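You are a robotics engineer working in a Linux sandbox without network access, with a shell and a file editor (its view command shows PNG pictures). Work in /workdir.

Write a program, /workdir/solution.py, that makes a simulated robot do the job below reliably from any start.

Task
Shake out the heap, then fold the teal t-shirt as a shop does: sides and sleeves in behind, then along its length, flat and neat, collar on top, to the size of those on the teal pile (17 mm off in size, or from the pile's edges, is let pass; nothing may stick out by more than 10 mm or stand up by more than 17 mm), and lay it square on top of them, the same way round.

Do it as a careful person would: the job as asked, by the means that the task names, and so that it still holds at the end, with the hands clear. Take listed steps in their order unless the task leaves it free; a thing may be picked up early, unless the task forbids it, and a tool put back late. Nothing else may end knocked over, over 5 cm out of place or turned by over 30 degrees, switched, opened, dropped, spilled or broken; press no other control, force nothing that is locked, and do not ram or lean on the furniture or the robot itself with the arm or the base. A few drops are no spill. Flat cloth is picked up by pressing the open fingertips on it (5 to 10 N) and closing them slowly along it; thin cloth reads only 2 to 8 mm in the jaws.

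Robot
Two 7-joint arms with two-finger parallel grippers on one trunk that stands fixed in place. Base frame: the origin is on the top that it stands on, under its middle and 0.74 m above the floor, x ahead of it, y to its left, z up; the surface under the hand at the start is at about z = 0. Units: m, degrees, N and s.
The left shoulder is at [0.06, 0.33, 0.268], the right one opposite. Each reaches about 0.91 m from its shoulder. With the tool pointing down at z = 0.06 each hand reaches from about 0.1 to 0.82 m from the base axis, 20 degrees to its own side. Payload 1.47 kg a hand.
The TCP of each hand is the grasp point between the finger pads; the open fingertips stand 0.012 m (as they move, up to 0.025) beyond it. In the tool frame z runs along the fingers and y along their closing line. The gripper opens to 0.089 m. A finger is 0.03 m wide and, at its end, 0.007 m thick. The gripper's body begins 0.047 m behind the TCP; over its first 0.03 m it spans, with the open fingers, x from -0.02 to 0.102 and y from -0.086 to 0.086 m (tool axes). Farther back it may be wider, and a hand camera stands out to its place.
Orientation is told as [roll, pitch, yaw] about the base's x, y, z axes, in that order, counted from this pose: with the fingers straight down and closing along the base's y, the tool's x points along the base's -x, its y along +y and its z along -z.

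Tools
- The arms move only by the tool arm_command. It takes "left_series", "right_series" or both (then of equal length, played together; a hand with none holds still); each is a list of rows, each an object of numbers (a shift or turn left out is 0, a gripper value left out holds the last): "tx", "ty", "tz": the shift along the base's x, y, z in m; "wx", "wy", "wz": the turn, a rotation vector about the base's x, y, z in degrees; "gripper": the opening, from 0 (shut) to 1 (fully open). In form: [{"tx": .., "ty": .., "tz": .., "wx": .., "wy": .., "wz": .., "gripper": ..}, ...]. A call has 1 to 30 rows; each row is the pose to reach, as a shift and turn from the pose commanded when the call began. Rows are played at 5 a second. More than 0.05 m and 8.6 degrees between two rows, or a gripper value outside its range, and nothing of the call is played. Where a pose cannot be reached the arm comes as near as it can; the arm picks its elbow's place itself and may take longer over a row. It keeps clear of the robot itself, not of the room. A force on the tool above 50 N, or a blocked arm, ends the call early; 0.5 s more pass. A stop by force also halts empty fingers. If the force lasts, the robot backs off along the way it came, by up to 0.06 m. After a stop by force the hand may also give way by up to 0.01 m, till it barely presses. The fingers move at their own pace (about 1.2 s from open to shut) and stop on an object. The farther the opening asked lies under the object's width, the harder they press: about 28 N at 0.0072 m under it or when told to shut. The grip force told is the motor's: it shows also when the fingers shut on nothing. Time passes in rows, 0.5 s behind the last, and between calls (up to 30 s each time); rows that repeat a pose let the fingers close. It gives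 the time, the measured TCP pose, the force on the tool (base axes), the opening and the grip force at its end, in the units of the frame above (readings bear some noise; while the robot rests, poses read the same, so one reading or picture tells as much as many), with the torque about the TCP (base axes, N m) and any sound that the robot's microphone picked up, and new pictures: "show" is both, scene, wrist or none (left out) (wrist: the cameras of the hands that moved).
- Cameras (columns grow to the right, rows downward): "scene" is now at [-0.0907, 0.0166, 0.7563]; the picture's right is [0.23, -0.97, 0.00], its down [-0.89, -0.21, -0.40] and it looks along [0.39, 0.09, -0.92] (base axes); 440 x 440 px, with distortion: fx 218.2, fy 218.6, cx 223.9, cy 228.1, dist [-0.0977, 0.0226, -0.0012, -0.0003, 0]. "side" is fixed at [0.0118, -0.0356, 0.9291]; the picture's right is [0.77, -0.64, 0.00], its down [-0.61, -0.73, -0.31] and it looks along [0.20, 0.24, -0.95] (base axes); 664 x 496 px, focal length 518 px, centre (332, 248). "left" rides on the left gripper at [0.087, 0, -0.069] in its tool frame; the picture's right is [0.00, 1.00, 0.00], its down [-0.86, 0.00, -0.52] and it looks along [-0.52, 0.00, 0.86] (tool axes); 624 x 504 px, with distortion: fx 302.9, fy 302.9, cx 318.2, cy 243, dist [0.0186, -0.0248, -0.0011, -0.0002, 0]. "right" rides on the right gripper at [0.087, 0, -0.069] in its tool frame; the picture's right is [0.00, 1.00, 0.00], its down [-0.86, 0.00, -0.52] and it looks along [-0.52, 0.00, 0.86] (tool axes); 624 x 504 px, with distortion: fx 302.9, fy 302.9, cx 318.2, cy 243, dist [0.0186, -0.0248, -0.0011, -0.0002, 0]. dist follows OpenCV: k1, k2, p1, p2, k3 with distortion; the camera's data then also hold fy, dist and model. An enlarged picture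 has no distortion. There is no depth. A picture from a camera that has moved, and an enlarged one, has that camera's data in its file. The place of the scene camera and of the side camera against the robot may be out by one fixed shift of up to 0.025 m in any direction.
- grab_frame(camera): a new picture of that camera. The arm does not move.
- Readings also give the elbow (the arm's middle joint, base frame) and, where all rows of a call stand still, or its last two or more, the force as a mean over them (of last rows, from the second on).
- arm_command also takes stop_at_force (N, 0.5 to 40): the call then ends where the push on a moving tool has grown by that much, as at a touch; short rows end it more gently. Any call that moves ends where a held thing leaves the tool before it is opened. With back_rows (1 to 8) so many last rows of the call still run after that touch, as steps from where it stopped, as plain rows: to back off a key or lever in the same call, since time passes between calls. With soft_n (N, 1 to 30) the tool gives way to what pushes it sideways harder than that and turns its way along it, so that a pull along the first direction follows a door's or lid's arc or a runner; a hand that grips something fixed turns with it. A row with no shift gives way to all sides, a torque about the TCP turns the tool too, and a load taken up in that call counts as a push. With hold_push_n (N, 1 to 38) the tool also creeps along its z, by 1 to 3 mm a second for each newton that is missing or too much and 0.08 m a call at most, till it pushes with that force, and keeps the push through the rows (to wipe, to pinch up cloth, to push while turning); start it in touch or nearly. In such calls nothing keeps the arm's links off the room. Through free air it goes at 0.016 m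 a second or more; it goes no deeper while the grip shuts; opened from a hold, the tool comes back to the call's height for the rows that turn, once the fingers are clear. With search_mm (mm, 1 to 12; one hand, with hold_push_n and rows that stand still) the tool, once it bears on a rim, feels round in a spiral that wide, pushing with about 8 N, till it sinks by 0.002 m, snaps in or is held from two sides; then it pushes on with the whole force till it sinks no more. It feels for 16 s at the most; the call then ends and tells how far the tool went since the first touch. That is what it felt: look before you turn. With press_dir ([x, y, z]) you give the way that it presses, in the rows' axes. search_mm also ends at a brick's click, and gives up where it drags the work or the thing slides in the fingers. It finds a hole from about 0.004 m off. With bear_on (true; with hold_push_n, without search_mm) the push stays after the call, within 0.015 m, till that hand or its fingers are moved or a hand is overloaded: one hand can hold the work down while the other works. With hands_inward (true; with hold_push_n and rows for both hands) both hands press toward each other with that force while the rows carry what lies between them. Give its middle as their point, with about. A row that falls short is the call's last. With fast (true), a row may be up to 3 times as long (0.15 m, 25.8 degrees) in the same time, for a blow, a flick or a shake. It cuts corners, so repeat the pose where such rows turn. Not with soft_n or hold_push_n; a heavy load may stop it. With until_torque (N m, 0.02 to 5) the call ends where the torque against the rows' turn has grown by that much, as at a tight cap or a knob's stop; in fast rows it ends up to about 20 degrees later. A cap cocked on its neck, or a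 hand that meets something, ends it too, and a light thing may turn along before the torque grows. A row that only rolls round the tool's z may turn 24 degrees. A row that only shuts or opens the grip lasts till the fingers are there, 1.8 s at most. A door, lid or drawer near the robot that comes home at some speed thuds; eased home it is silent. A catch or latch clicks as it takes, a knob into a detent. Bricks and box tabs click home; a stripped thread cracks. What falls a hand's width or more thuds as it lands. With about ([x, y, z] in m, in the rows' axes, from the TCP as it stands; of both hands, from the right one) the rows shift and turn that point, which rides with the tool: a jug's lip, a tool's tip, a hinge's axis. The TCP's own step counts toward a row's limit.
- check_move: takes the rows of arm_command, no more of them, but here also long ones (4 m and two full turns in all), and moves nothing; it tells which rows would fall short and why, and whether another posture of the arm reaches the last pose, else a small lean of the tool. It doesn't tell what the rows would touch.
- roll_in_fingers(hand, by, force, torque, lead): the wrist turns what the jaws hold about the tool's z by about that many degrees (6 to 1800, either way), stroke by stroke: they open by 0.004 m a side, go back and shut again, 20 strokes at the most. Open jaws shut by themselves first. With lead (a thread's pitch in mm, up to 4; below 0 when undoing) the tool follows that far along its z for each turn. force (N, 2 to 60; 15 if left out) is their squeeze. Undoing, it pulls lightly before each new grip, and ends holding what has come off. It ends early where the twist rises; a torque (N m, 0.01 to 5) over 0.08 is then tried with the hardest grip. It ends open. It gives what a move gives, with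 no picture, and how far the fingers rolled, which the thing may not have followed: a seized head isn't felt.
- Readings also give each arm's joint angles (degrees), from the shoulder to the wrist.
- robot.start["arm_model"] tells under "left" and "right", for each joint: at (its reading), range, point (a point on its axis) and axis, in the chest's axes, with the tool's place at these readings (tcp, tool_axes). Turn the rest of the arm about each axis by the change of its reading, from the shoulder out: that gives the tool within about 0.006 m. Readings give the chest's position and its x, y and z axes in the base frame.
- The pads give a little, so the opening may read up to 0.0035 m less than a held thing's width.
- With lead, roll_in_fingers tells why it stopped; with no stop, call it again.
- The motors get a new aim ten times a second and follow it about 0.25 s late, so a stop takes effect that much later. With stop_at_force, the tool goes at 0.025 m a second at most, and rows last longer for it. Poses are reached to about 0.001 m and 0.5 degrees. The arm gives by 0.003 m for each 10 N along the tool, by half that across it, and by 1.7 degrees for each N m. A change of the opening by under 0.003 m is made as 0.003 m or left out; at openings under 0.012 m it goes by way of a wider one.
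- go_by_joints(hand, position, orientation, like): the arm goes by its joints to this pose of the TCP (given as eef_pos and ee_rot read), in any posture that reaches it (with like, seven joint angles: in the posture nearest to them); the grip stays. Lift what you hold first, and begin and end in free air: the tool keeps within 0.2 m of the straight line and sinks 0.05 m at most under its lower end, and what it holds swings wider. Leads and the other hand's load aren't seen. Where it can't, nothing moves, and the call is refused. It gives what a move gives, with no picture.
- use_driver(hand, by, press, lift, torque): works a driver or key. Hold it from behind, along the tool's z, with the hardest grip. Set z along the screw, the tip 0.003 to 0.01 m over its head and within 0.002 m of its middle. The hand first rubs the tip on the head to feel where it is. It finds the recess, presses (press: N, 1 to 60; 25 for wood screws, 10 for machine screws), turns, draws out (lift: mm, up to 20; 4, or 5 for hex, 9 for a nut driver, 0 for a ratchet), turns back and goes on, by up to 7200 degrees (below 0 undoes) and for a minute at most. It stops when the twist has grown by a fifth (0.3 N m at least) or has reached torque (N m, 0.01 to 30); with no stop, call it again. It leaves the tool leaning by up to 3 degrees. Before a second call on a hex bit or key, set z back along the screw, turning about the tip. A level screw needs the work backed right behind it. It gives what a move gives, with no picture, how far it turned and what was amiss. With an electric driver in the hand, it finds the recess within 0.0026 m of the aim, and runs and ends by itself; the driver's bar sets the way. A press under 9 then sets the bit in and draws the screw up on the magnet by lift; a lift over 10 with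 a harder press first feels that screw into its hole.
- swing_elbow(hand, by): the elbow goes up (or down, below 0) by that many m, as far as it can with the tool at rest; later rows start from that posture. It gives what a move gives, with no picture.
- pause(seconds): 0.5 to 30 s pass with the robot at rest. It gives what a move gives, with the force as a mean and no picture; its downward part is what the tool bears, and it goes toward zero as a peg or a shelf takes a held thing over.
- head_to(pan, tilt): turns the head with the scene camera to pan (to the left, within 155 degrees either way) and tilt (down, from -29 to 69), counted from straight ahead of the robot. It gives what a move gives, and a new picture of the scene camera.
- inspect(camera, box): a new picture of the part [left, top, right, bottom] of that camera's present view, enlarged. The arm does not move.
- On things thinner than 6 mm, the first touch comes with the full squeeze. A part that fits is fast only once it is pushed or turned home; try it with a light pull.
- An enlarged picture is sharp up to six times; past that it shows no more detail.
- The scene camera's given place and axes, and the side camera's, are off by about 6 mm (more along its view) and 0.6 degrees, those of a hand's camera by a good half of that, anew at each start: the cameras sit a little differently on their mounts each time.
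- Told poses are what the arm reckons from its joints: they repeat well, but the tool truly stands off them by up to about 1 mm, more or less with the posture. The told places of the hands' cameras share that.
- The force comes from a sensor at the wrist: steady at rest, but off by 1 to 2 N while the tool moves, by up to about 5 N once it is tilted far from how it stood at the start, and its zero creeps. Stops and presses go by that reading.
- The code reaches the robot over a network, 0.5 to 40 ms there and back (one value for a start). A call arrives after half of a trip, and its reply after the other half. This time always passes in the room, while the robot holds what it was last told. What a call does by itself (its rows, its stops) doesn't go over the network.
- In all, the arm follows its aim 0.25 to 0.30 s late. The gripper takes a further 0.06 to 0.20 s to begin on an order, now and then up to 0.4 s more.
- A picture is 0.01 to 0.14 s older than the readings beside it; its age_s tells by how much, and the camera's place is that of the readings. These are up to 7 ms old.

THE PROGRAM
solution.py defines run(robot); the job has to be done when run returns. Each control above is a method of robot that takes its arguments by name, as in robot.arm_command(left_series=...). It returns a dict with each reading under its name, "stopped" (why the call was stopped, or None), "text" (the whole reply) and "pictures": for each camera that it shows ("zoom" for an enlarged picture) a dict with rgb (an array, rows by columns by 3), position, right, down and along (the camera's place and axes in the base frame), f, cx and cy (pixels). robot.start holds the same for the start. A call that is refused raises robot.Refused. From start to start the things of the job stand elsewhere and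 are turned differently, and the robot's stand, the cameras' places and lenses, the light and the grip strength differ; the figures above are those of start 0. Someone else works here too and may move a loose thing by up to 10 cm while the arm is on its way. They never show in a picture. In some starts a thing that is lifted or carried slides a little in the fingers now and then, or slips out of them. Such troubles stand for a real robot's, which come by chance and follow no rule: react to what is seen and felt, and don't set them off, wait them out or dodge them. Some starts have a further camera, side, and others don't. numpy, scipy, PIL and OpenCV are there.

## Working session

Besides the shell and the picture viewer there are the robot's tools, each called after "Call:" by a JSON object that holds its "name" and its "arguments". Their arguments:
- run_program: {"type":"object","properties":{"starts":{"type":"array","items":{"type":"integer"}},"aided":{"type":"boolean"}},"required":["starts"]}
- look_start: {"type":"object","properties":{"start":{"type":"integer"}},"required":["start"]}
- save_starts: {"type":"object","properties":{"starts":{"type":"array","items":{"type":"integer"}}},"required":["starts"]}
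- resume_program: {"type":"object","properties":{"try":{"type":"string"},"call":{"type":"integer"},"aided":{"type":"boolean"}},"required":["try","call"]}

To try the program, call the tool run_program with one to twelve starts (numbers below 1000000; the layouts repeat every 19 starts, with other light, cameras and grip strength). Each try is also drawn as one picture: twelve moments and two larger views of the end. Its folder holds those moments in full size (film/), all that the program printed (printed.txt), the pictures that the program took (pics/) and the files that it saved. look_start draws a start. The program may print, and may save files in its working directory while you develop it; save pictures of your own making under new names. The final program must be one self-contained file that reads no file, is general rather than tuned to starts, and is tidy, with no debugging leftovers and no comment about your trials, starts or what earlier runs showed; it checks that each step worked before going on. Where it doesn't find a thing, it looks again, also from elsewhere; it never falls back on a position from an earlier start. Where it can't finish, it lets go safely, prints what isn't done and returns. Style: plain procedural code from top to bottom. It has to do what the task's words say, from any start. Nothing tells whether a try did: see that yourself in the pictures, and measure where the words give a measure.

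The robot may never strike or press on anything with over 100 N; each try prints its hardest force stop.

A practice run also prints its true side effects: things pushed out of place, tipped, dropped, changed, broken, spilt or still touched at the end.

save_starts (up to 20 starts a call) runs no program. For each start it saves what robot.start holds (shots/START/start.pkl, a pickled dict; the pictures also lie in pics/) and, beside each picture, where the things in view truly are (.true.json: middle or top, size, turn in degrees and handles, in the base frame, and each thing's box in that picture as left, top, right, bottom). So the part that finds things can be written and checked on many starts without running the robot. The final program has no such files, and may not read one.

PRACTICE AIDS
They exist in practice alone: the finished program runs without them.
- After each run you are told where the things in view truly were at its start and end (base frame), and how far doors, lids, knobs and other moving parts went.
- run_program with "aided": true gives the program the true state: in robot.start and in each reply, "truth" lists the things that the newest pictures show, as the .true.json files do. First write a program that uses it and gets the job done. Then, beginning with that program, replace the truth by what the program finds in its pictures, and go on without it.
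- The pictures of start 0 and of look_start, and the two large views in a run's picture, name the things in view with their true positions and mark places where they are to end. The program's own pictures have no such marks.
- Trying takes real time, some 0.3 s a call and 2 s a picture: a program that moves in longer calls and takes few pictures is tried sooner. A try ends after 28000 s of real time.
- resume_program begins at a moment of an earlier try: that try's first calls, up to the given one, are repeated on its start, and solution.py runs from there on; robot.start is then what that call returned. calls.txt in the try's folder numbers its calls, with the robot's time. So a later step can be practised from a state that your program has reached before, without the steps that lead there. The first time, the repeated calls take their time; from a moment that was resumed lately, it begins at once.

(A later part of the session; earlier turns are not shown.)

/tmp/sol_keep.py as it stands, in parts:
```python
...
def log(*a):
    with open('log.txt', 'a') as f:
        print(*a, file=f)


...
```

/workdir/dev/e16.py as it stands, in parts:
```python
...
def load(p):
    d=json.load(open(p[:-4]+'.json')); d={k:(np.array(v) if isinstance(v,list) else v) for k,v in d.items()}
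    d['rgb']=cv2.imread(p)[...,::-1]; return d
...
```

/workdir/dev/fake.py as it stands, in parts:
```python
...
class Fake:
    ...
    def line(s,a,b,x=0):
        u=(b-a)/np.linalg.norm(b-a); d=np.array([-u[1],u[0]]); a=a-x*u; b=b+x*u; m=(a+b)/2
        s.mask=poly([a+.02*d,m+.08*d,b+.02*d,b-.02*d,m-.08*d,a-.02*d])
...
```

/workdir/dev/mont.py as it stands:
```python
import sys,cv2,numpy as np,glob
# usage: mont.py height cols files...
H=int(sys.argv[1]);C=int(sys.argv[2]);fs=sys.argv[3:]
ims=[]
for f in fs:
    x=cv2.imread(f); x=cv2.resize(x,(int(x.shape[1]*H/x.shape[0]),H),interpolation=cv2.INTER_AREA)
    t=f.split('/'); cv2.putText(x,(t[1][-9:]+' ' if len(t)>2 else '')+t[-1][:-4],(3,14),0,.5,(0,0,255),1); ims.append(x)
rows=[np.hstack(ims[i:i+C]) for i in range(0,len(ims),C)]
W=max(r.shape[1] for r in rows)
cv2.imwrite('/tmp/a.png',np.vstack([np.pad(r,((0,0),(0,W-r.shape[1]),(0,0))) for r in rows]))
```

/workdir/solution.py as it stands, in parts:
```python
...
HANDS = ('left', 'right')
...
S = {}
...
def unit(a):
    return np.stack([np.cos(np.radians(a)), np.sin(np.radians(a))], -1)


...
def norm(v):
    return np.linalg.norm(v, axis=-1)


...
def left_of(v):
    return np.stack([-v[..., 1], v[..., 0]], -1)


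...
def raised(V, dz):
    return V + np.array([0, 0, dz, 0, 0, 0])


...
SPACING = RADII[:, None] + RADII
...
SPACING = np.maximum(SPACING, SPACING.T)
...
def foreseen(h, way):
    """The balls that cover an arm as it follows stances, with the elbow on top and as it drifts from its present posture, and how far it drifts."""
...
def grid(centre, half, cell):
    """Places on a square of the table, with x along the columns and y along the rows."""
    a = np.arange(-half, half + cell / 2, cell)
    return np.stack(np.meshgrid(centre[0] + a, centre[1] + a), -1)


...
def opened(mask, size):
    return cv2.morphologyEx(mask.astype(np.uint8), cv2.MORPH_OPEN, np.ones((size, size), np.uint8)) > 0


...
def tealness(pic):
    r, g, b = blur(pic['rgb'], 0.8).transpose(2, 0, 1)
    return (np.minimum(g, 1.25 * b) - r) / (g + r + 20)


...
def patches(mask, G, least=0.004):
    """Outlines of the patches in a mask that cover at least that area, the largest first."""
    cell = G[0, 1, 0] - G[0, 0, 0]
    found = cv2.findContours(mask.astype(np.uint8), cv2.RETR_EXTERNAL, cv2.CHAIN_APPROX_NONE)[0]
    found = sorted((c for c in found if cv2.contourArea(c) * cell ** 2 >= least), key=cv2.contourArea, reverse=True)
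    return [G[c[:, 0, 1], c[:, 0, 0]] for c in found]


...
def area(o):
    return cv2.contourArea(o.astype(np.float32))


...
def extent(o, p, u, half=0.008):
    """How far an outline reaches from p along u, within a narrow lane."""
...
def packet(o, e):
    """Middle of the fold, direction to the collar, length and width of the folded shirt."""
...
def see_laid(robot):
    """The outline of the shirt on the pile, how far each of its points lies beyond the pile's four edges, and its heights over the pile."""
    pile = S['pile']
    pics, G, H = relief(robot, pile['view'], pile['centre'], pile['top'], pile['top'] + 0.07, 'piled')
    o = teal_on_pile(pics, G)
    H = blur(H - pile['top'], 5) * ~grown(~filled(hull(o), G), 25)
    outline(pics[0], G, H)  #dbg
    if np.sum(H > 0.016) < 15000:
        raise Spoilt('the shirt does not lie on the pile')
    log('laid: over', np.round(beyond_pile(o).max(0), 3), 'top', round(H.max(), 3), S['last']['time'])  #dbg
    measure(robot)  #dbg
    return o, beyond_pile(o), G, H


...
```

View /tmp/a.png

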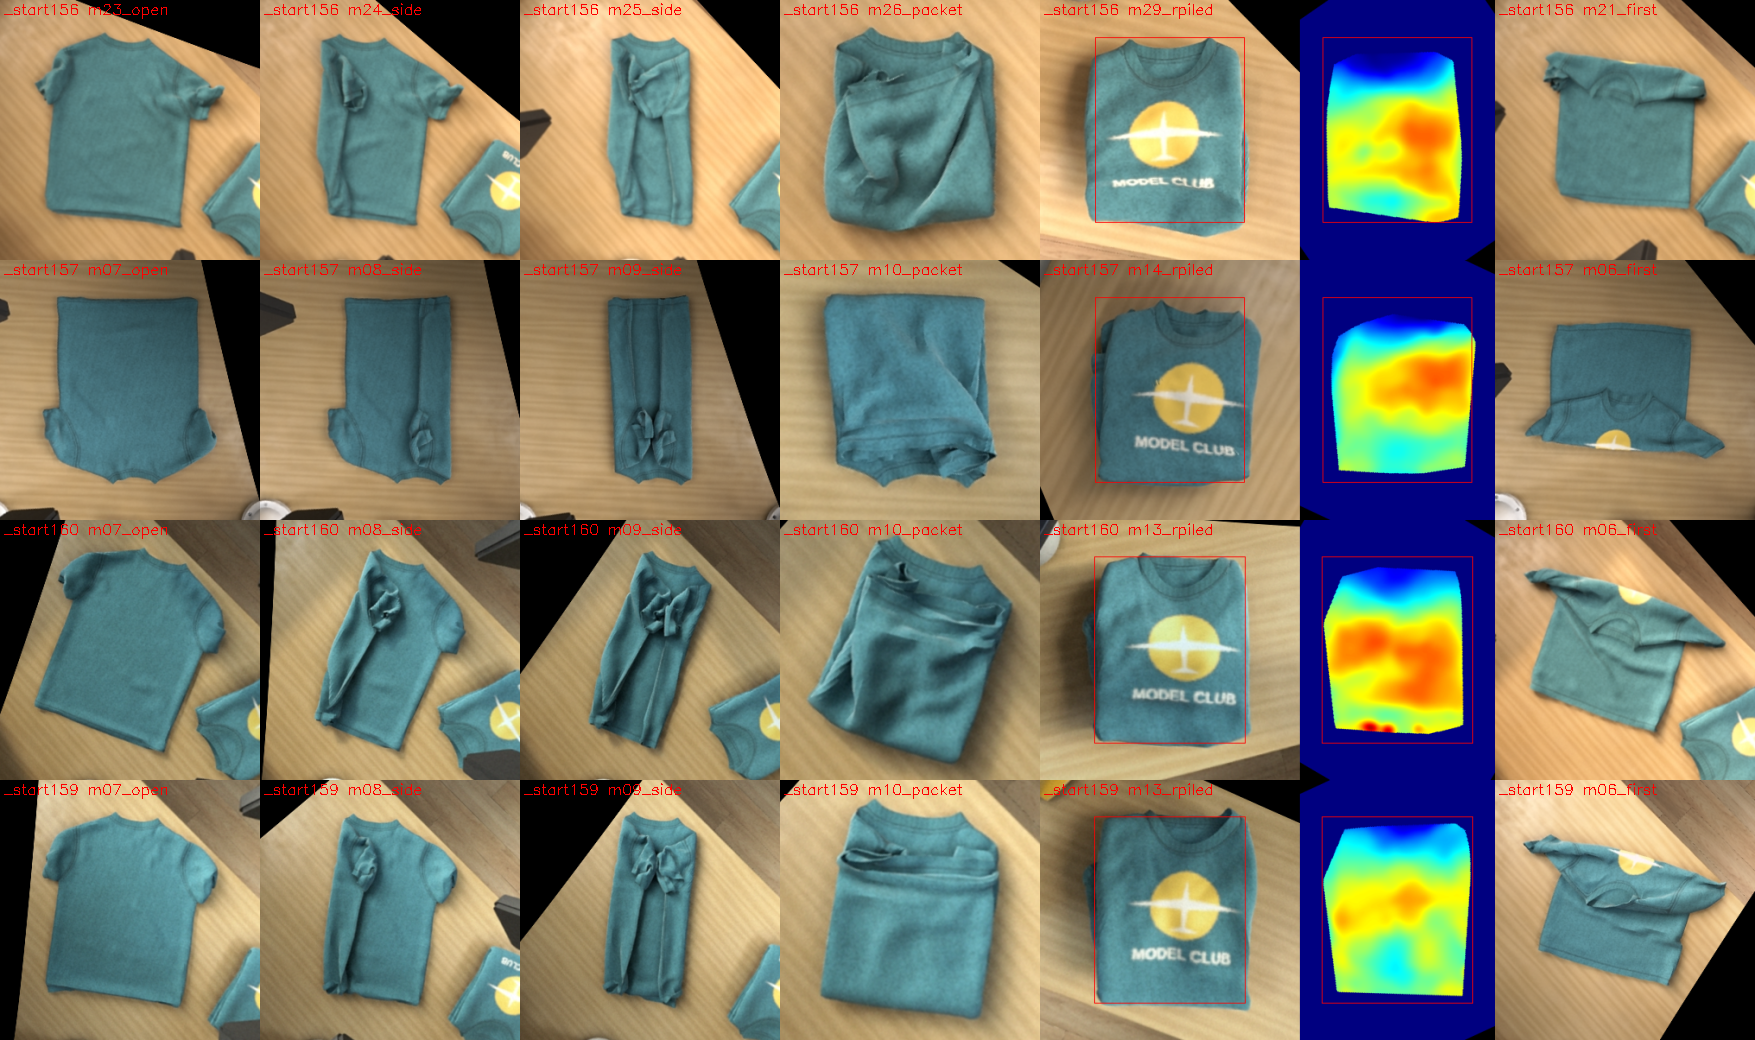

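```bash
cd /workdir; python3 - <<'E'
import glob,re,numpy as np
def nums(s): return [float(x) for x in re.findall(r'-?\d+\.\d*(?:e-?\d+)?',s)]
for d in sorted(glob.glob('runs/04[347]_*')):
    L=open(d+'/log.txt').read()
    for part in L.split('== fold_length')[1:]:
        part=part.split('== carry')[0].split('== make_room')[0]
        ls=part.split('\n')
        t=[l for l in ls if l.startswith('turn over')]; pk=[nums(l) for l in ls if l.startswith('packet')]; pn=[l for l in ls if l.startswith('pinched')]; ov=[l for l in ls if l.startswith('over')]
        if not t or not pk: continue
        v=nums(t[-1]); V=np.array(v[1:]).reshape(2,2,6)
        lean=lambda W:int(round(W[4:]@[np.cos(np.radians(W[3])),np.sin(np.radians(W[3]))]))
        go=V[0,1,:2]-V[0,0,:2]+V[1,1,:2]-V[1,0,:2]; a=np.degrees(np.arctan2(go[1],go[0]))
        print(d[5:8],d[14:],'room %.3f'%v[0],t[-1][t[-1].index("{")+2],'x %.2f'%V[0,0,0],'spin',[int((W[0,3]-a)%180-90) for W in V],'lean',[[lean(W) for W in X] for X in V],'gaps',re.findall(r'gap ([\d.]+)',pn[-1]),re.findall(r'gap ([\d.]+)',ov[-1]),len(pn),'elb',part.split('pinched')[-1].split('over t')[0].count('elbow'),'pk',pk[0][:3])
E
```

```text
043 107 room 0.016 r x 0.59 spin [0, -11] lean [[0, 0], [-1, 0]] gaps ['0.0039', '0.0036'] ['0.0036', '0.0036'] 1 elb 0 pk [0.223, 0.186, 0.913]
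043 109 room 0.025 r x 0.62 spin [12, -11] lean [[-1, 0], [-1, 0]] gaps ['0.004', '0.0036'] ['0.004', '0.0036'] 1 elb 0 pk [0.221, 0.179, 0.925]
043 111 room 0.025 r x 0.59 spin [11, -12] lean [[-1, 0], [-1, 0]] gaps ['0.004', '0.0036'] ['0.0036', '0.0032'] 1 elb 0 pk [0.221, 0.173, 0.929]
043 114 room 0.019 r x 0.61 spin [12, -11] lean [[-1, 0], [-1, 0]] gaps ['0.0051', '0.0041'] ['0.0049', '0.0035'] 1 elb 0 pk [0.22, 0.186, 0.906]
043 116 room 0.015 l x 0.24 spin [0, 11] lean [[-40, -30], [9, 0]] gaps ['0.0037', '0.0044'] ['0.0037', '0.0041'] 1 elb 0 pk [0.214, 0.185, 0.899]
043 117 room 0.025 r x 0.59 spin [11, -12] lean [[-1, 0], [-1, 0]] gaps ['0.0037', '0.0059'] ['0.0037', '0.0056'] 1 elb 0 pk [0.219, 0.177, 0.907]
043 119 room 0.025 r x 0.61 spin [12, -11] lean [[-1, 0], [-1, 0]] gaps ['0.0034', '0.003'] ['0.003', '0.003'] 1 elb 0 pk [0.224, 0.184, 0.919]
043 120 room 0.021 r x 0.62 spin [11, -12] lean [[-1, 10], [-1, -10]] gaps ['0.0048', '0.0052'] ['0.0044', '0.0048'] 1 elb 0 pk [0.208, 0.193, 0.907]
043 121 room 0.024 l x 0.22 spin [-50, 0] lean [[-35, -30], [10, 50]] gaps ['0.0032', '0.004'] ['0.0032', '0.0036'] 1 elb 0 pk [0.222, 0.188, 0.893]
043 123 room 0.023 r x 0.61 spin [11, -12] lean [[-1, 0], [-1, 0]] gaps ['0.0034', '0.0046'] ['0.003', '0.0042'] 1 elb 0 pk [0.218, 0.181, 0.933]
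043 124 room 0.015 r x 0.62 spin [0, -12] lean [[0, 0], [-1, 0]] gaps ['0.0032', '0.004'] ['0.0029', '0.0036'] 1 elb 0 pk [0.223, 0.178, 0.93]
043 125 room 0.012 r x 0.61 spin [0, 0] lean [[0, 10], [0, -10]] gaps ['0.0039', '0.0036'] ['0.0039', '0.0031'] 1 elb 0 pk [0.219, 0.188, 0.895]
044 127 room 0.025 r x 0.61 spin [12, -11] lean [[-1, 0], [-1, 0]] gaps ['0.0032', '0.0036'] ['0.0032', '0.0036'] 1 elb 0 pk [0.231, 0.173, 0.93]
044 129 room 0.025 r x 0.62 spin [1, -10] lean [[-10, 0], [-1, 0]] gaps ['0.0048', '0.006'] ['0.0043', '0.004'] 1 elb 0 pk [0.226, 0.195, 0.894]
044 131 room 0.022 r x 0.61 spin [0, -12] lean [[0, 0], [-1, 0]] gaps ['0.004', '0.0032'] ['0.004', '0.0032'] 1 elb 0 pk [0.233, 0.177, 0.915]
044 133 room 0.025 r x 0.62 spin [11, -12] lean [[-1, 0], [-1, 0]] gaps ['0.0051', '0.0027'] ['0.0051', '0.0027'] 1 elb 0 pk [0.226, 0.177, 0.921]
044 134 room 0.025 l x 0.28 spin [-10, 1] lean [[-29, -30], [0, 20]] gaps ['0.0052', '0.0036'] ['0.0048', '0.0036'] 1 elb 0 pk [0.228, 0.182, 0.923]
044 135 room 0.001 l x 0.23 spin [-10, 1] lean [[-39, -30], [0, 30]] gaps ['0.0048', '0.0037'] ['0.0048', '0.0031'] 1 elb 0 pk [0.225, 0.185, 0.918]
044 137 room 0.025 l x 0.26 spin [-11, 12] lean [[-29, -30], [9, 10]] gaps ['0.004', '0.0028'] ['0.004', '0.0028'] 1 elb 0 pk [0.238, 0.182, 0.916]
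044 138 room 0.011 r x 0.64 spin [12, 0] lean [[-1, 0], [0, 0]] gaps ['0.0036', '0.0036'] ['0.0032', '0.0032'] 1 elb 0 pk [0.239, 0.175, 0.908]
044 139 room 0.025 r x 0.61 spin [0, -12] lean [[0, 0], [-1, 0]] gaps ['0.004', '0.0032'] ['0.004', '0.0032'] 1 elb 0 pk [0.23, 0.187, 0.894]
044 140 room 0.025 l x 0.24 spin [-11, 0] lean [[-39, -30], [0, 0]] gaps ['0.0043', '0.0032'] ['0.0043', '0.0032'] 1 elb 0 pk [0.227, 0.184, 0.92]
044 141 room 0.024 l x 0.28 spin [0, 12] lean [[-30, -30], [9, 10]] gaps ['0.0036', '0.0032'] ['0.0032', '0.0032'] 1 elb 0 pk [0.228, 0.187, 0.901]
047 142 room 0.024 r x 0.59 spin [14, -9] lean [[-11, 0], [9, 0]] gaps ['0.0032', '0.0032'] ['0.0032', '0.0029'] 1 elb 0 pk [0.223, 0.183, 0.903]
047 144 room 0.025 r x 0.59 spin [11, -12] lean [[-1, 0], [-1, 0]] gaps ['0.0044', '0.0036'] ['0.0044', '0.0032'] 1 elb 0 pk [0.222, 0.193, 0.898]
047 148 room 0.025 r x 0.59 spin [11, -12] lean [[-1, 0], [-1, 0]] gaps ['0.0048', '0.0032'] ['0.0044', '0.0032'] 1 elb 0 pk [0.225, 0.182, 0.905]
047 149 room 0.025 r x 0.59 spin [11, -12] lean [[-1, 0], [-1, 0]] gaps ['0.0035', '0.0035'] ['0.0035', '0.0035'] 1 elb 0 pk [0.225, 0.179, 0.93]
047 151 room 0.025 r x 0.60 spin [13, -10] lean [[-11, 0], [-1, 0]] gaps ['0.0048', '0.0048'] ['0.0024', '0.0043'] 1 elb 0 pk [0.22, 0.192, 0.91]
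047 151 room 0.024 r x 0.59 spin [12, -11] lean [[-1, 0], [-1, 0]] gaps ['0.006', '0.0048'] ['0.0048', '0.0048'] 1 elb 0 pk [0.215, 0.185, 0.926]
047 153 room 0.025 l x 0.27 spin [-12, 0] lean [[-29, -30], [10, 20]] gaps ['0.0041', '0.0041'] ['0.0041', '0.0041'] 1 elb 0 pk [0.222, 0.182, 0.916]
047 154 room 0.017 l x 0.24 spin [-11, 0] lean [[-39, -30], [0, 0]] gaps ['0.0032', '0.004'] ['0.0028', '0.0036'] 1 elb 0 pk [0.22, 0.191, 0.907]
047 155 room 0.025 r x 0.59 spin [14, -9] lean [[-11, 0], [9, 0]] gaps ['0.0032', '0.0036'] ['0.0032', '0.0036'] 1 elb 0 pk [0.222, 0.177, 0.911]
047 156 room 0.025 l x 0.24 spin [-12, 0] lean [[-39, -40], [10, 10]] gaps ['0.0043', '0.0037'] ['0.004', '0.0037'] 1 elb 0 pk [0.224, 0.2, 0.887]
047 156 room 0.007 l x 0.23 spin [-10, 1] lean [[-39, -40], [0, 20]] gaps ['0.0031', '0.0031'] ['0.0031', '0.0031'] 1 elb 0 pk [0.224, 0.197, 0.879]
047 157 room 0.025 r x 0.59 spin [14, -9] lean [[-11, 0], [9, 0]] gaps ['0.0032', '0.0021'] ['0.0032', '0.0021'] 1 elb 0 pk [0.226, 0.186, 0.886]
047 159 room 0.006 l x 0.24 spin [-11, 0] lean [[-39, -30], [0, 0]] gaps ['0.0041', '0.0031'] ['0.0041', '0.0027'] 1 elb 0 pk [0.233, 0.189, 0.918]
047 160 room 0.024 l x 0.26 spin [0, 12] lean [[-40, -30], [9, 10]] gaps ['0.004', '0.004'] ['0.004', '0.0036'] 1 elb 0 pk [0.229, 0.19, 0.886]
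```

```bash
cd /workdir; python3 dev/mont.py 200 9 $(for d in runs/04[347]_*; do ls $d/m*[0-9]_packet.png 2>/dev/null | sort -V | tail -1; done)
```

```text
(no output)
```

View /tmp/a.png

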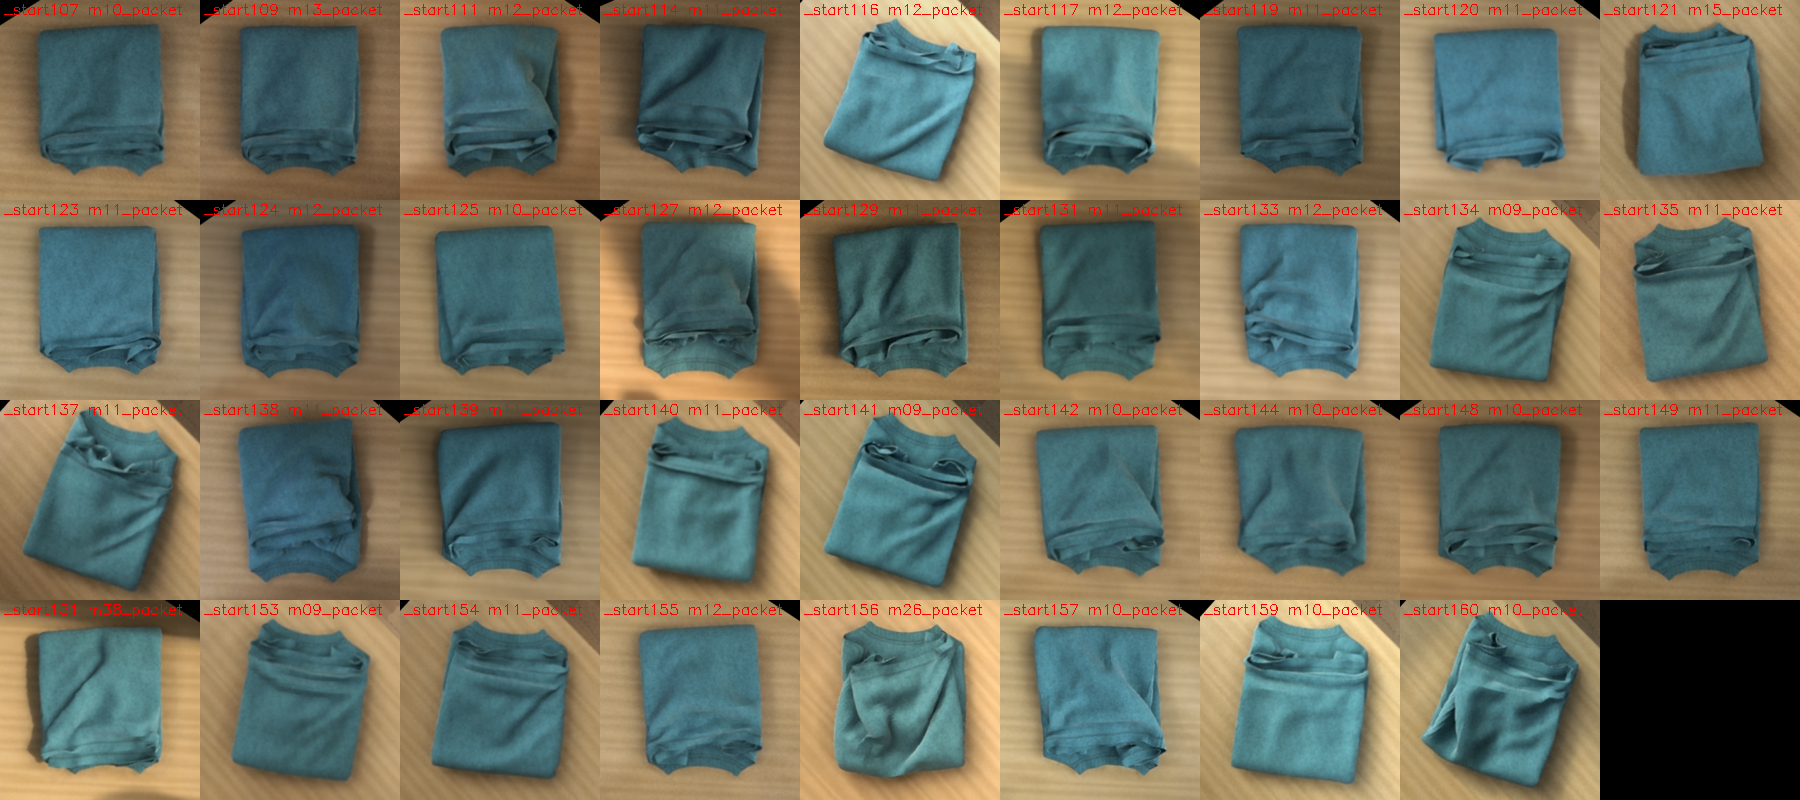

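```bash
cd /workdir; cat dev/e14.py
```

```text
import sys,glob,re
sys.path.insert(0,'/workdir')
import numpy as np, cv2
import importlib.util
spec=importlib.util.spec_from_file_location('s','/workdir/solution.py'); s=importlib.util.module_from_spec(spec); spec.loader.exec_module(s)
for pat in sys.argv[1:]:
  for d in sorted(glob.glob('runs/%s_*'%pat)):
    fs=sorted(glob.glob(d+'/m*[0-9]_packet.png'))
    if not fs: continue
    im=cv2.imread(fs[-1])[...,::-1]
    im=np.swapaxes(im[::-1,::-1],0,1)
    G=s.grid([0,0],0.15,0.001)
    o=s.patches(s.opened(s.tealness(dict(rgb=im))>0.06,3),G)[0]
    line=[l for l in open(d+'/log.txt') if l.startswith('packet')][-1].split()
    e=s.unit(float(line[-1]))
    fold,e,L,W=s.packet(o,e)
    dd=s.left_of(e)
    out=[]
    for side in (1,-1):
        prof=np.array([((o-fold)@(side*dd))[np.abs((o-fold)@e-k)<0.004].max() for k in np.arange(0.015,0.19,0.015)])
        out.append(prof)
    fp=np.array([-((o-fold)@e)[np.abs((o-fold)@dd-k)<0.004].min() for k in np.arange(-0.075,0.076,0.025)])
    print(d[5:], 'L %.3f W %.3f'%(L,W), 'stick', [round(1000*(p.max()-np.median(p))) for p in out], 'Wmed %.3f'%sum(np.median(p) for p in out), *[np.round(1000*p).astype(int) for p in out], np.round(1000*fp).astype(int))
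```

```bash
cd /workdir; cat > dev/e17.py <<'E'
import sys,glob,re
import numpy as np, cv2
import importlib.util
spec=importlib.util.spec_from_file_location('s','/workdir/solution.py'); s=importlib.util.module_from_spec(spec); spec.loader.exec_module(s)
def nums(x): return [float(v) for v in re.findall(r'-?\d+\.\d*(?:e-?\d+)?',x)]
rows=[]
for pat in sys.argv[1:]:
  for d in sorted(glob.glob('runs/%s_*'%pat)):
    fs=sorted(glob.glob(d+'/m*[0-9]_packet.png'))
    if not fs: continue
    im=cv2.imread(fs[-1])[...,::-1]; im=np.swapaxes(im[::-1,::-1],0,1)
    G=s.grid([0,0],0.15,0.001)
    o=s.patches(s.opened(s.tealness(dict(rgb=im))>0.06,3),G)[0]
    T=open(d+'/log.txt').read(); line=[l for l in T.split('\n') if l.startswith('packet')][-1].split()
    fold,e,L,W=s.packet(o,s.unit(float(line[-1]))); dd=s.left_of(e)
    prof=np.array([[s.extent(o,fold+k*e,side*dd) for k in np.arange(0.02,0.181,0.02)] for side in (1,-1)])
    fp=np.array([s.extent(o,fold+k*dd+.03*e,-e)-.03 for k in (-.06,-.03,0,.03,.06)])
    laid=[nums(l) for l in T.split('\npacket')[-1].split('\n') if l.startswith('laid: over')]
    rows.append((max(np.ptp(prof,axis=1)),'%s L %.3f W %.3f fill %.3f'%(d[5:8]+' '+d[14:],L,W,s.area(o)/L/W)+' sides ptp %s Wmin %.3f fold %d'%(np.round(1000*np.ptp(prof,axis=1)),prof.min(1).sum(),1000*np.ptp(fp))+' | first %s last %s'%tuple(np.round(1000*np.array(laid[k][:4])).astype(int) for k in (0,-1))))
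for r in sorted(rows): print(r[1])
E
python3 dev/e17.py 043 044 047
```

```text
043 119 L 0.226 W 0.186 fill 0.912 sides ptp [3. 2.] Wmin 0.180 fold 3 | first [-1 -6 12  4] last [ 2 -7  6  5]
047 153 L 0.223 W 0.182 fill 0.918 sides ptp [3. 2.] Wmin 0.176 fold 3 | first [-2  0  5  3] last [-2  1  1  3]
043 124 L 0.225 W 0.178 fill 0.932 sides ptp [2. 3.] Wmin 0.172 fold 5 | first [-2 10  3  7] last [-2  5  2  8]
044 134 L 0.230 W 0.183 fill 0.923 sides ptp [3. 3.] Wmin 0.175 fold 6 | first [ 2 12  3 -3] last [ 3  7  2 -2]
043 107 L 0.223 W 0.187 fill 0.913 sides ptp [2. 3.] Wmin 0.182 fold 2 | first [-2 11  5  6] last [-2  6  5  7]
047 155 L 0.225 W 0.178 fill 0.911 sides ptp [3. 3.] Wmin 0.171 fold 0 | first [3 9 5 7] last [6 2 5 8]
047 151 L 0.217 W 0.186 fill 0.923 sides ptp [4. 4.] Wmin 0.178 fold 3 | first [-5  1  6  0] last [-6  1  4  2]
043 111 L 0.223 W 0.174 fill 0.927 sides ptp [4. 3.] Wmin 0.166 fold 4 | first [-3  3  6 -1] last [-3 -2  5  0]
044 127 L 0.233 W 0.174 fill 0.928 sides ptp [4. 2.] Wmin 0.167 fold 2 | first [ 4  7 -3 10] last [ 5  5 -2  9]
044 140 L 0.229 W 0.184 fill 0.918 sides ptp [4. 3.] Wmin 0.174 fold 2 | first [ 7 -3  7  0] last [ 7 -3  7  0]
047 157 L 0.227 W 0.187 fill 0.887 sides ptp [4. 5.] Wmin 0.176 fold 10 | first [ 5  5 20 -5] last [ 5  6  8 -1]
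044 129 L 0.228 W 0.195 fill 0.893 sides ptp [2. 5.] Wmin 0.186 fold 4 | first [ 7 23  9  2] last [7 8 7 2]
047 149 L 0.229 W 0.180 fill 0.918 sides ptp [5. 2.] Wmin 0.171 fold 2 | first [7 1 1 2] last [ 7 -1  1  4]
044 138 L 0.241 W 0.176 fill 0.907 sides ptp [6. 3.] Wmin 0.166 fold 1 | first [ 7 14 -3  6] last [ 9  8 -2  4]
043 109 L 0.222 W 0.179 fill 0.926 sides ptp [6. 2.] Wmin 0.171 fold 2 | first [0 5 3 6] last [2 4 0 6]
043 117 L 0.221 W 0.178 fill 0.901 sides ptp [5. 6.] Wmin 0.165 fold 2 | first [-2  0 -1  0] last [-1 -1  0  2]
047 159 L 0.235 W 0.190 fill 0.912 sides ptp [6. 5.] Wmin 0.177 fold 1 | first [ 7 14 13  7] last [ 3 -1  7 11]
047 142 L 0.226 W 0.183 fill 0.899 sides ptp [3. 6.] Wmin 0.173 fold 1 | first [ 7  2 -4  3] last [ 6 -1 -1  3]
044 137 L 0.240 W 0.182 fill 0.915 sides ptp [6. 5.] Wmin 0.169 fold 2 | first [ 3  6  8 14] last [ 3  4  9 14]
047 144 L 0.224 W 0.193 fill 0.897 sides ptp [2. 6.] Wmin 0.184 fold 5 | first [ 3 13  0  6] last [4 3 3 8]
044 135 L 0.227 W 0.186 fill 0.920 sides ptp [6. 4.] Wmin 0.174 fold 5 | first [ 3 11  8  4] last [ 3 11  7  4]
043 123 L 0.220 W 0.183 fill 0.924 sides ptp [6. 1.] Wmin 0.173 fold 1 | first [2 0 6 0] last [ 3 -2  7 -1]
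044 131 L 0.235 W 0.177 fill 0.915 sides ptp [7. 4.] Wmin 0.166 fold 1 | first [ 6 -6 12 12] last [ 9 -6  6 14]
044 139 L 0.231 W 0.188 fill 0.893 sides ptp [7. 3.] Wmin 0.176 fold 3 | first [ 2  7 -2 10] last [ 5  6 -2  9]
043 114 L 0.221 W 0.188 fill 0.902 sides ptp [2. 7.] Wmin 0.176 fold 5 | first [ 5 21  1  8] last [9 9 2 8]
044 141 L 0.229 W 0.187 fill 0.903 sides ptp [7. 7.] Wmin 0.173 fold 0 | first [ 4 13  7  5] last [3 3 7 5]
043 116 L 0.215 W 0.186 fill 0.901 sides ptp [7. 6.] Wmin 0.172 fold 5 | first [ 1 -1  7 -3] last [ 1 -2  7  2]
043 125 L 0.221 W 0.188 fill 0.897 sides ptp [7. 3.] Wmin 0.177 fold 2 | first [3 3 7 2] last [5 4 7 4]
047 148 L 0.226 W 0.183 fill 0.904 sides ptp [8. 2.] Wmin 0.172 fold 3 | first [ 4  0 -1  6] last [ 5 -1  0  7]
047 160 L 0.232 W 0.190 fill 0.883 sides ptp [8. 3.] Wmin 0.176 fold 3 | first [ 5 14  5  3] last [8 4 6 2]
047 154 L 0.222 W 0.192 fill 0.901 sides ptp [9. 6.] Wmin 0.176 fold 2 | first [ 5 12  2  2] last [6 4 4 3]
043 121 L 0.224 W 0.188 fill 0.895 sides ptp [ 3. 10.] Wmin 0.173 fold 12 | first [3 5 6 0] last [4 3 5 1]
044 133 L 0.230 W 0.178 fill 0.911 sides ptp [ 4. 10.] Wmin 0.164 fold 3 | first [ 4 -2 11  3] last [ 6 -2  7  3]
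043 120 L 0.210 W 0.194 fill 0.908 sides ptp [ 4. 11.] Wmin 0.177 fold 1 | first [-2  9  8 -3] last [-2  9  8 -3]
047 156 L 0.227 W 0.196 fill 0.881 sides ptp [13.  3.] Wmin 0.180 fold 11 | first [17 12  4 -1] last [7 7 8 1]
```

```bash
cd /workdir; grep -h 'other arm' runs/0[34]*/log.txt | cut -c1-330 | tail -12; python3 - <<'E'
import pickle,numpy as np
g={}; exec(open('solution.py').read(),g); globals().update(g)
np.set_printoptions(precision=3,suppress=True,linewidth=200)
st=pickle.load(open('shots/132/start.pkl','rb')); S.update(model=st['arm_model'],chest=st['chest position'],edges=[])
V={'left':np.array([0.46, 0.361, 0.066, 35.145, -1.963, -31.955]),'right':np.array([0.347, 0.282, 0.066, 35.145, 26.657, -11.808])}
S['aim']=V; S['last']={'left_joint angles':[-40, 9, 24, 133, 33, 53, -4],'right_joint angles':[80, 54, -13, 63, -19, 67, 45]}
B={h:foreseen(h,np.array([V[h],V[h],raised(V[h],.01),raised(V[h],.06)])) for h in HANDS}
for which in (0,1):
  for k in (2,4):
    L,R=B['left'][which][k],B['right'][which][k]
    D=norm(L[:,None]-R[None])-SPACING
    print(which,k,[(int(i),int(j),round(D[i,j],3)) for i,j in zip(*np.unravel_index(np.argsort(D.ravel())[:6],D.shape))])
print(B['left'][1][2][[7,11]],B['right'][1][2][[6,7,8,11]])
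E
```

```text
   >> 41.0 right hand out of reach, approached as far as the arm can: row 5 (row 5: the arm would meet the other arm; short by 0.023 m and 0.0 degrees) 
   >> 42.3 right hand out of reach, approached as far as the arm can: row 4 (row 4: the arm would meet the other arm; short by 0.021 m and 0.0 degrees) 
   >> 43.6 right hand out of reach, approached as far as the arm can: row 4 (row 4: the arm would meet the other arm; short by 0.017 m and 0.0 degrees) 
   >> 323.9 stopped in row 7 (left hand): the arm was blocked (arm near the other arm); the commanded pose is now the measured one [([0.0939, 0.353, 0.5628], [0.312, 0.4439, 0.099]), ([0.1459, -0.0901, 0.4209], [0.2408, 0.3395, 0.0961])]
   >> 295.5 stopped in row 7 (left hand): the arm was blocked (arm near the other arm); the commanded pose is now the measured one [([0.1211, 0.3711, 0.556], [0.4188, 0.4293, 0.0918]), ([0.121, -0.0719, 0.403], [0.3493, 0.3229, 0.0918])]
   >> 271.5 stopped in row 8 (left hand): the arm was blocked (arm near the other arm); the commanded pose is now the measured one [([0.136, 0.37, 0.5529], [0.4469, 0.3837, 0.0917]), ([0.1269, -0.0652, 0.3859], [0.3534, 0.3014, 0.0915])]
   >> 398.5 right hand out of reach, approached as far as the arm can: row 4 (row 4: the arm would meet the other arm; short by 0.029 m and 6.0 degrees) 
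   >> 422.1 right hand out of reach, approached as far as the arm can: row 4 (row 4: the arm would meet the other arm; short by 0.027 m and 6.0 degrees) 
   >> 244.2 left hand out of reach, approached as far as the arm can: row 4 (row 4: the arm would meet the other arm; short by 0.018 m and 4.0 degrees) 
   >> 257.8 left hand out of reach, approached as far as the arm can: row 4 (row 4: the arm would meet the other arm; short by 0.018 m and 4.0 degrees) 
   >> 272.7 left hand out of reach, approached as far as the arm can: row 4 (row 4: the arm would meet the other arm; short by 0.016 m and 4.0 degrees) 
   >> 239.5 stopped in row 8 (left hand): the arm was blocked (arm near the other arm); the commanded pose is now the measured one [([0.1439, 0.3719, 0.5499], [0.4574, 0.3561, 0.0926]), ([0.1161, -0.0647, 0.3909], [0.355, 0.2837, 0.0916])]
0 2 [(4, 3, np.float64(0.019)), (13, 7, np.float64(0.021)), (14, 7, np.float64(0.025)), (2, 3, np.float64(0.031)), (13, 6, np.float64(0.032)), (1, 3, np.float64(0.032))]
0 4 [(4, 3, np.float64(0.019)), (13, 7, np.float64(0.019)), (13, 6, np.float64(0.03)), (12, 7, np.float64(0.031)), (2, 3, np.float64(0.031)), (1, 3, np.float64(0.032))]
1 2 [(4, 3, np.float64(0.019)), (14, 7, np.float64(0.02)), (13, 7, np.float64(0.022)), (2, 3, np.float64(0.031)), (1, 3, np.float64(0.032)), (14, 6, np.float64(0.032))]
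1 4 [(13, 7, np.float64(0.016)), (4, 3, np.float64(0.019)), (12, 7, np.float64(0.029)), (13, 6, np.float64(0.031)), (2, 3, np.float64(0.031)), (1, 3, np.float64(0.032))]
[[0.404 0.451 0.332]
 [0.14  0.374 0.551]] [[ 0.244  0.338  0.304]
 [ 0.226  0.265  0.319]
 [ 0.196  0.188  0.354]
 [ 0.116 -0.062  0.385]]
```

```bash
cd /workdir; python3 dev/mont.py 330 3 $(ls runs/047_start151/m*_packet.png | sort -V | head -1) $(ls runs/047_start151/m*_rpiled.png | sort -V | head -4) $(ls runs/047_start144/m*_rpiled.png | sort -V | head -1)
```

```text
(no output)
```

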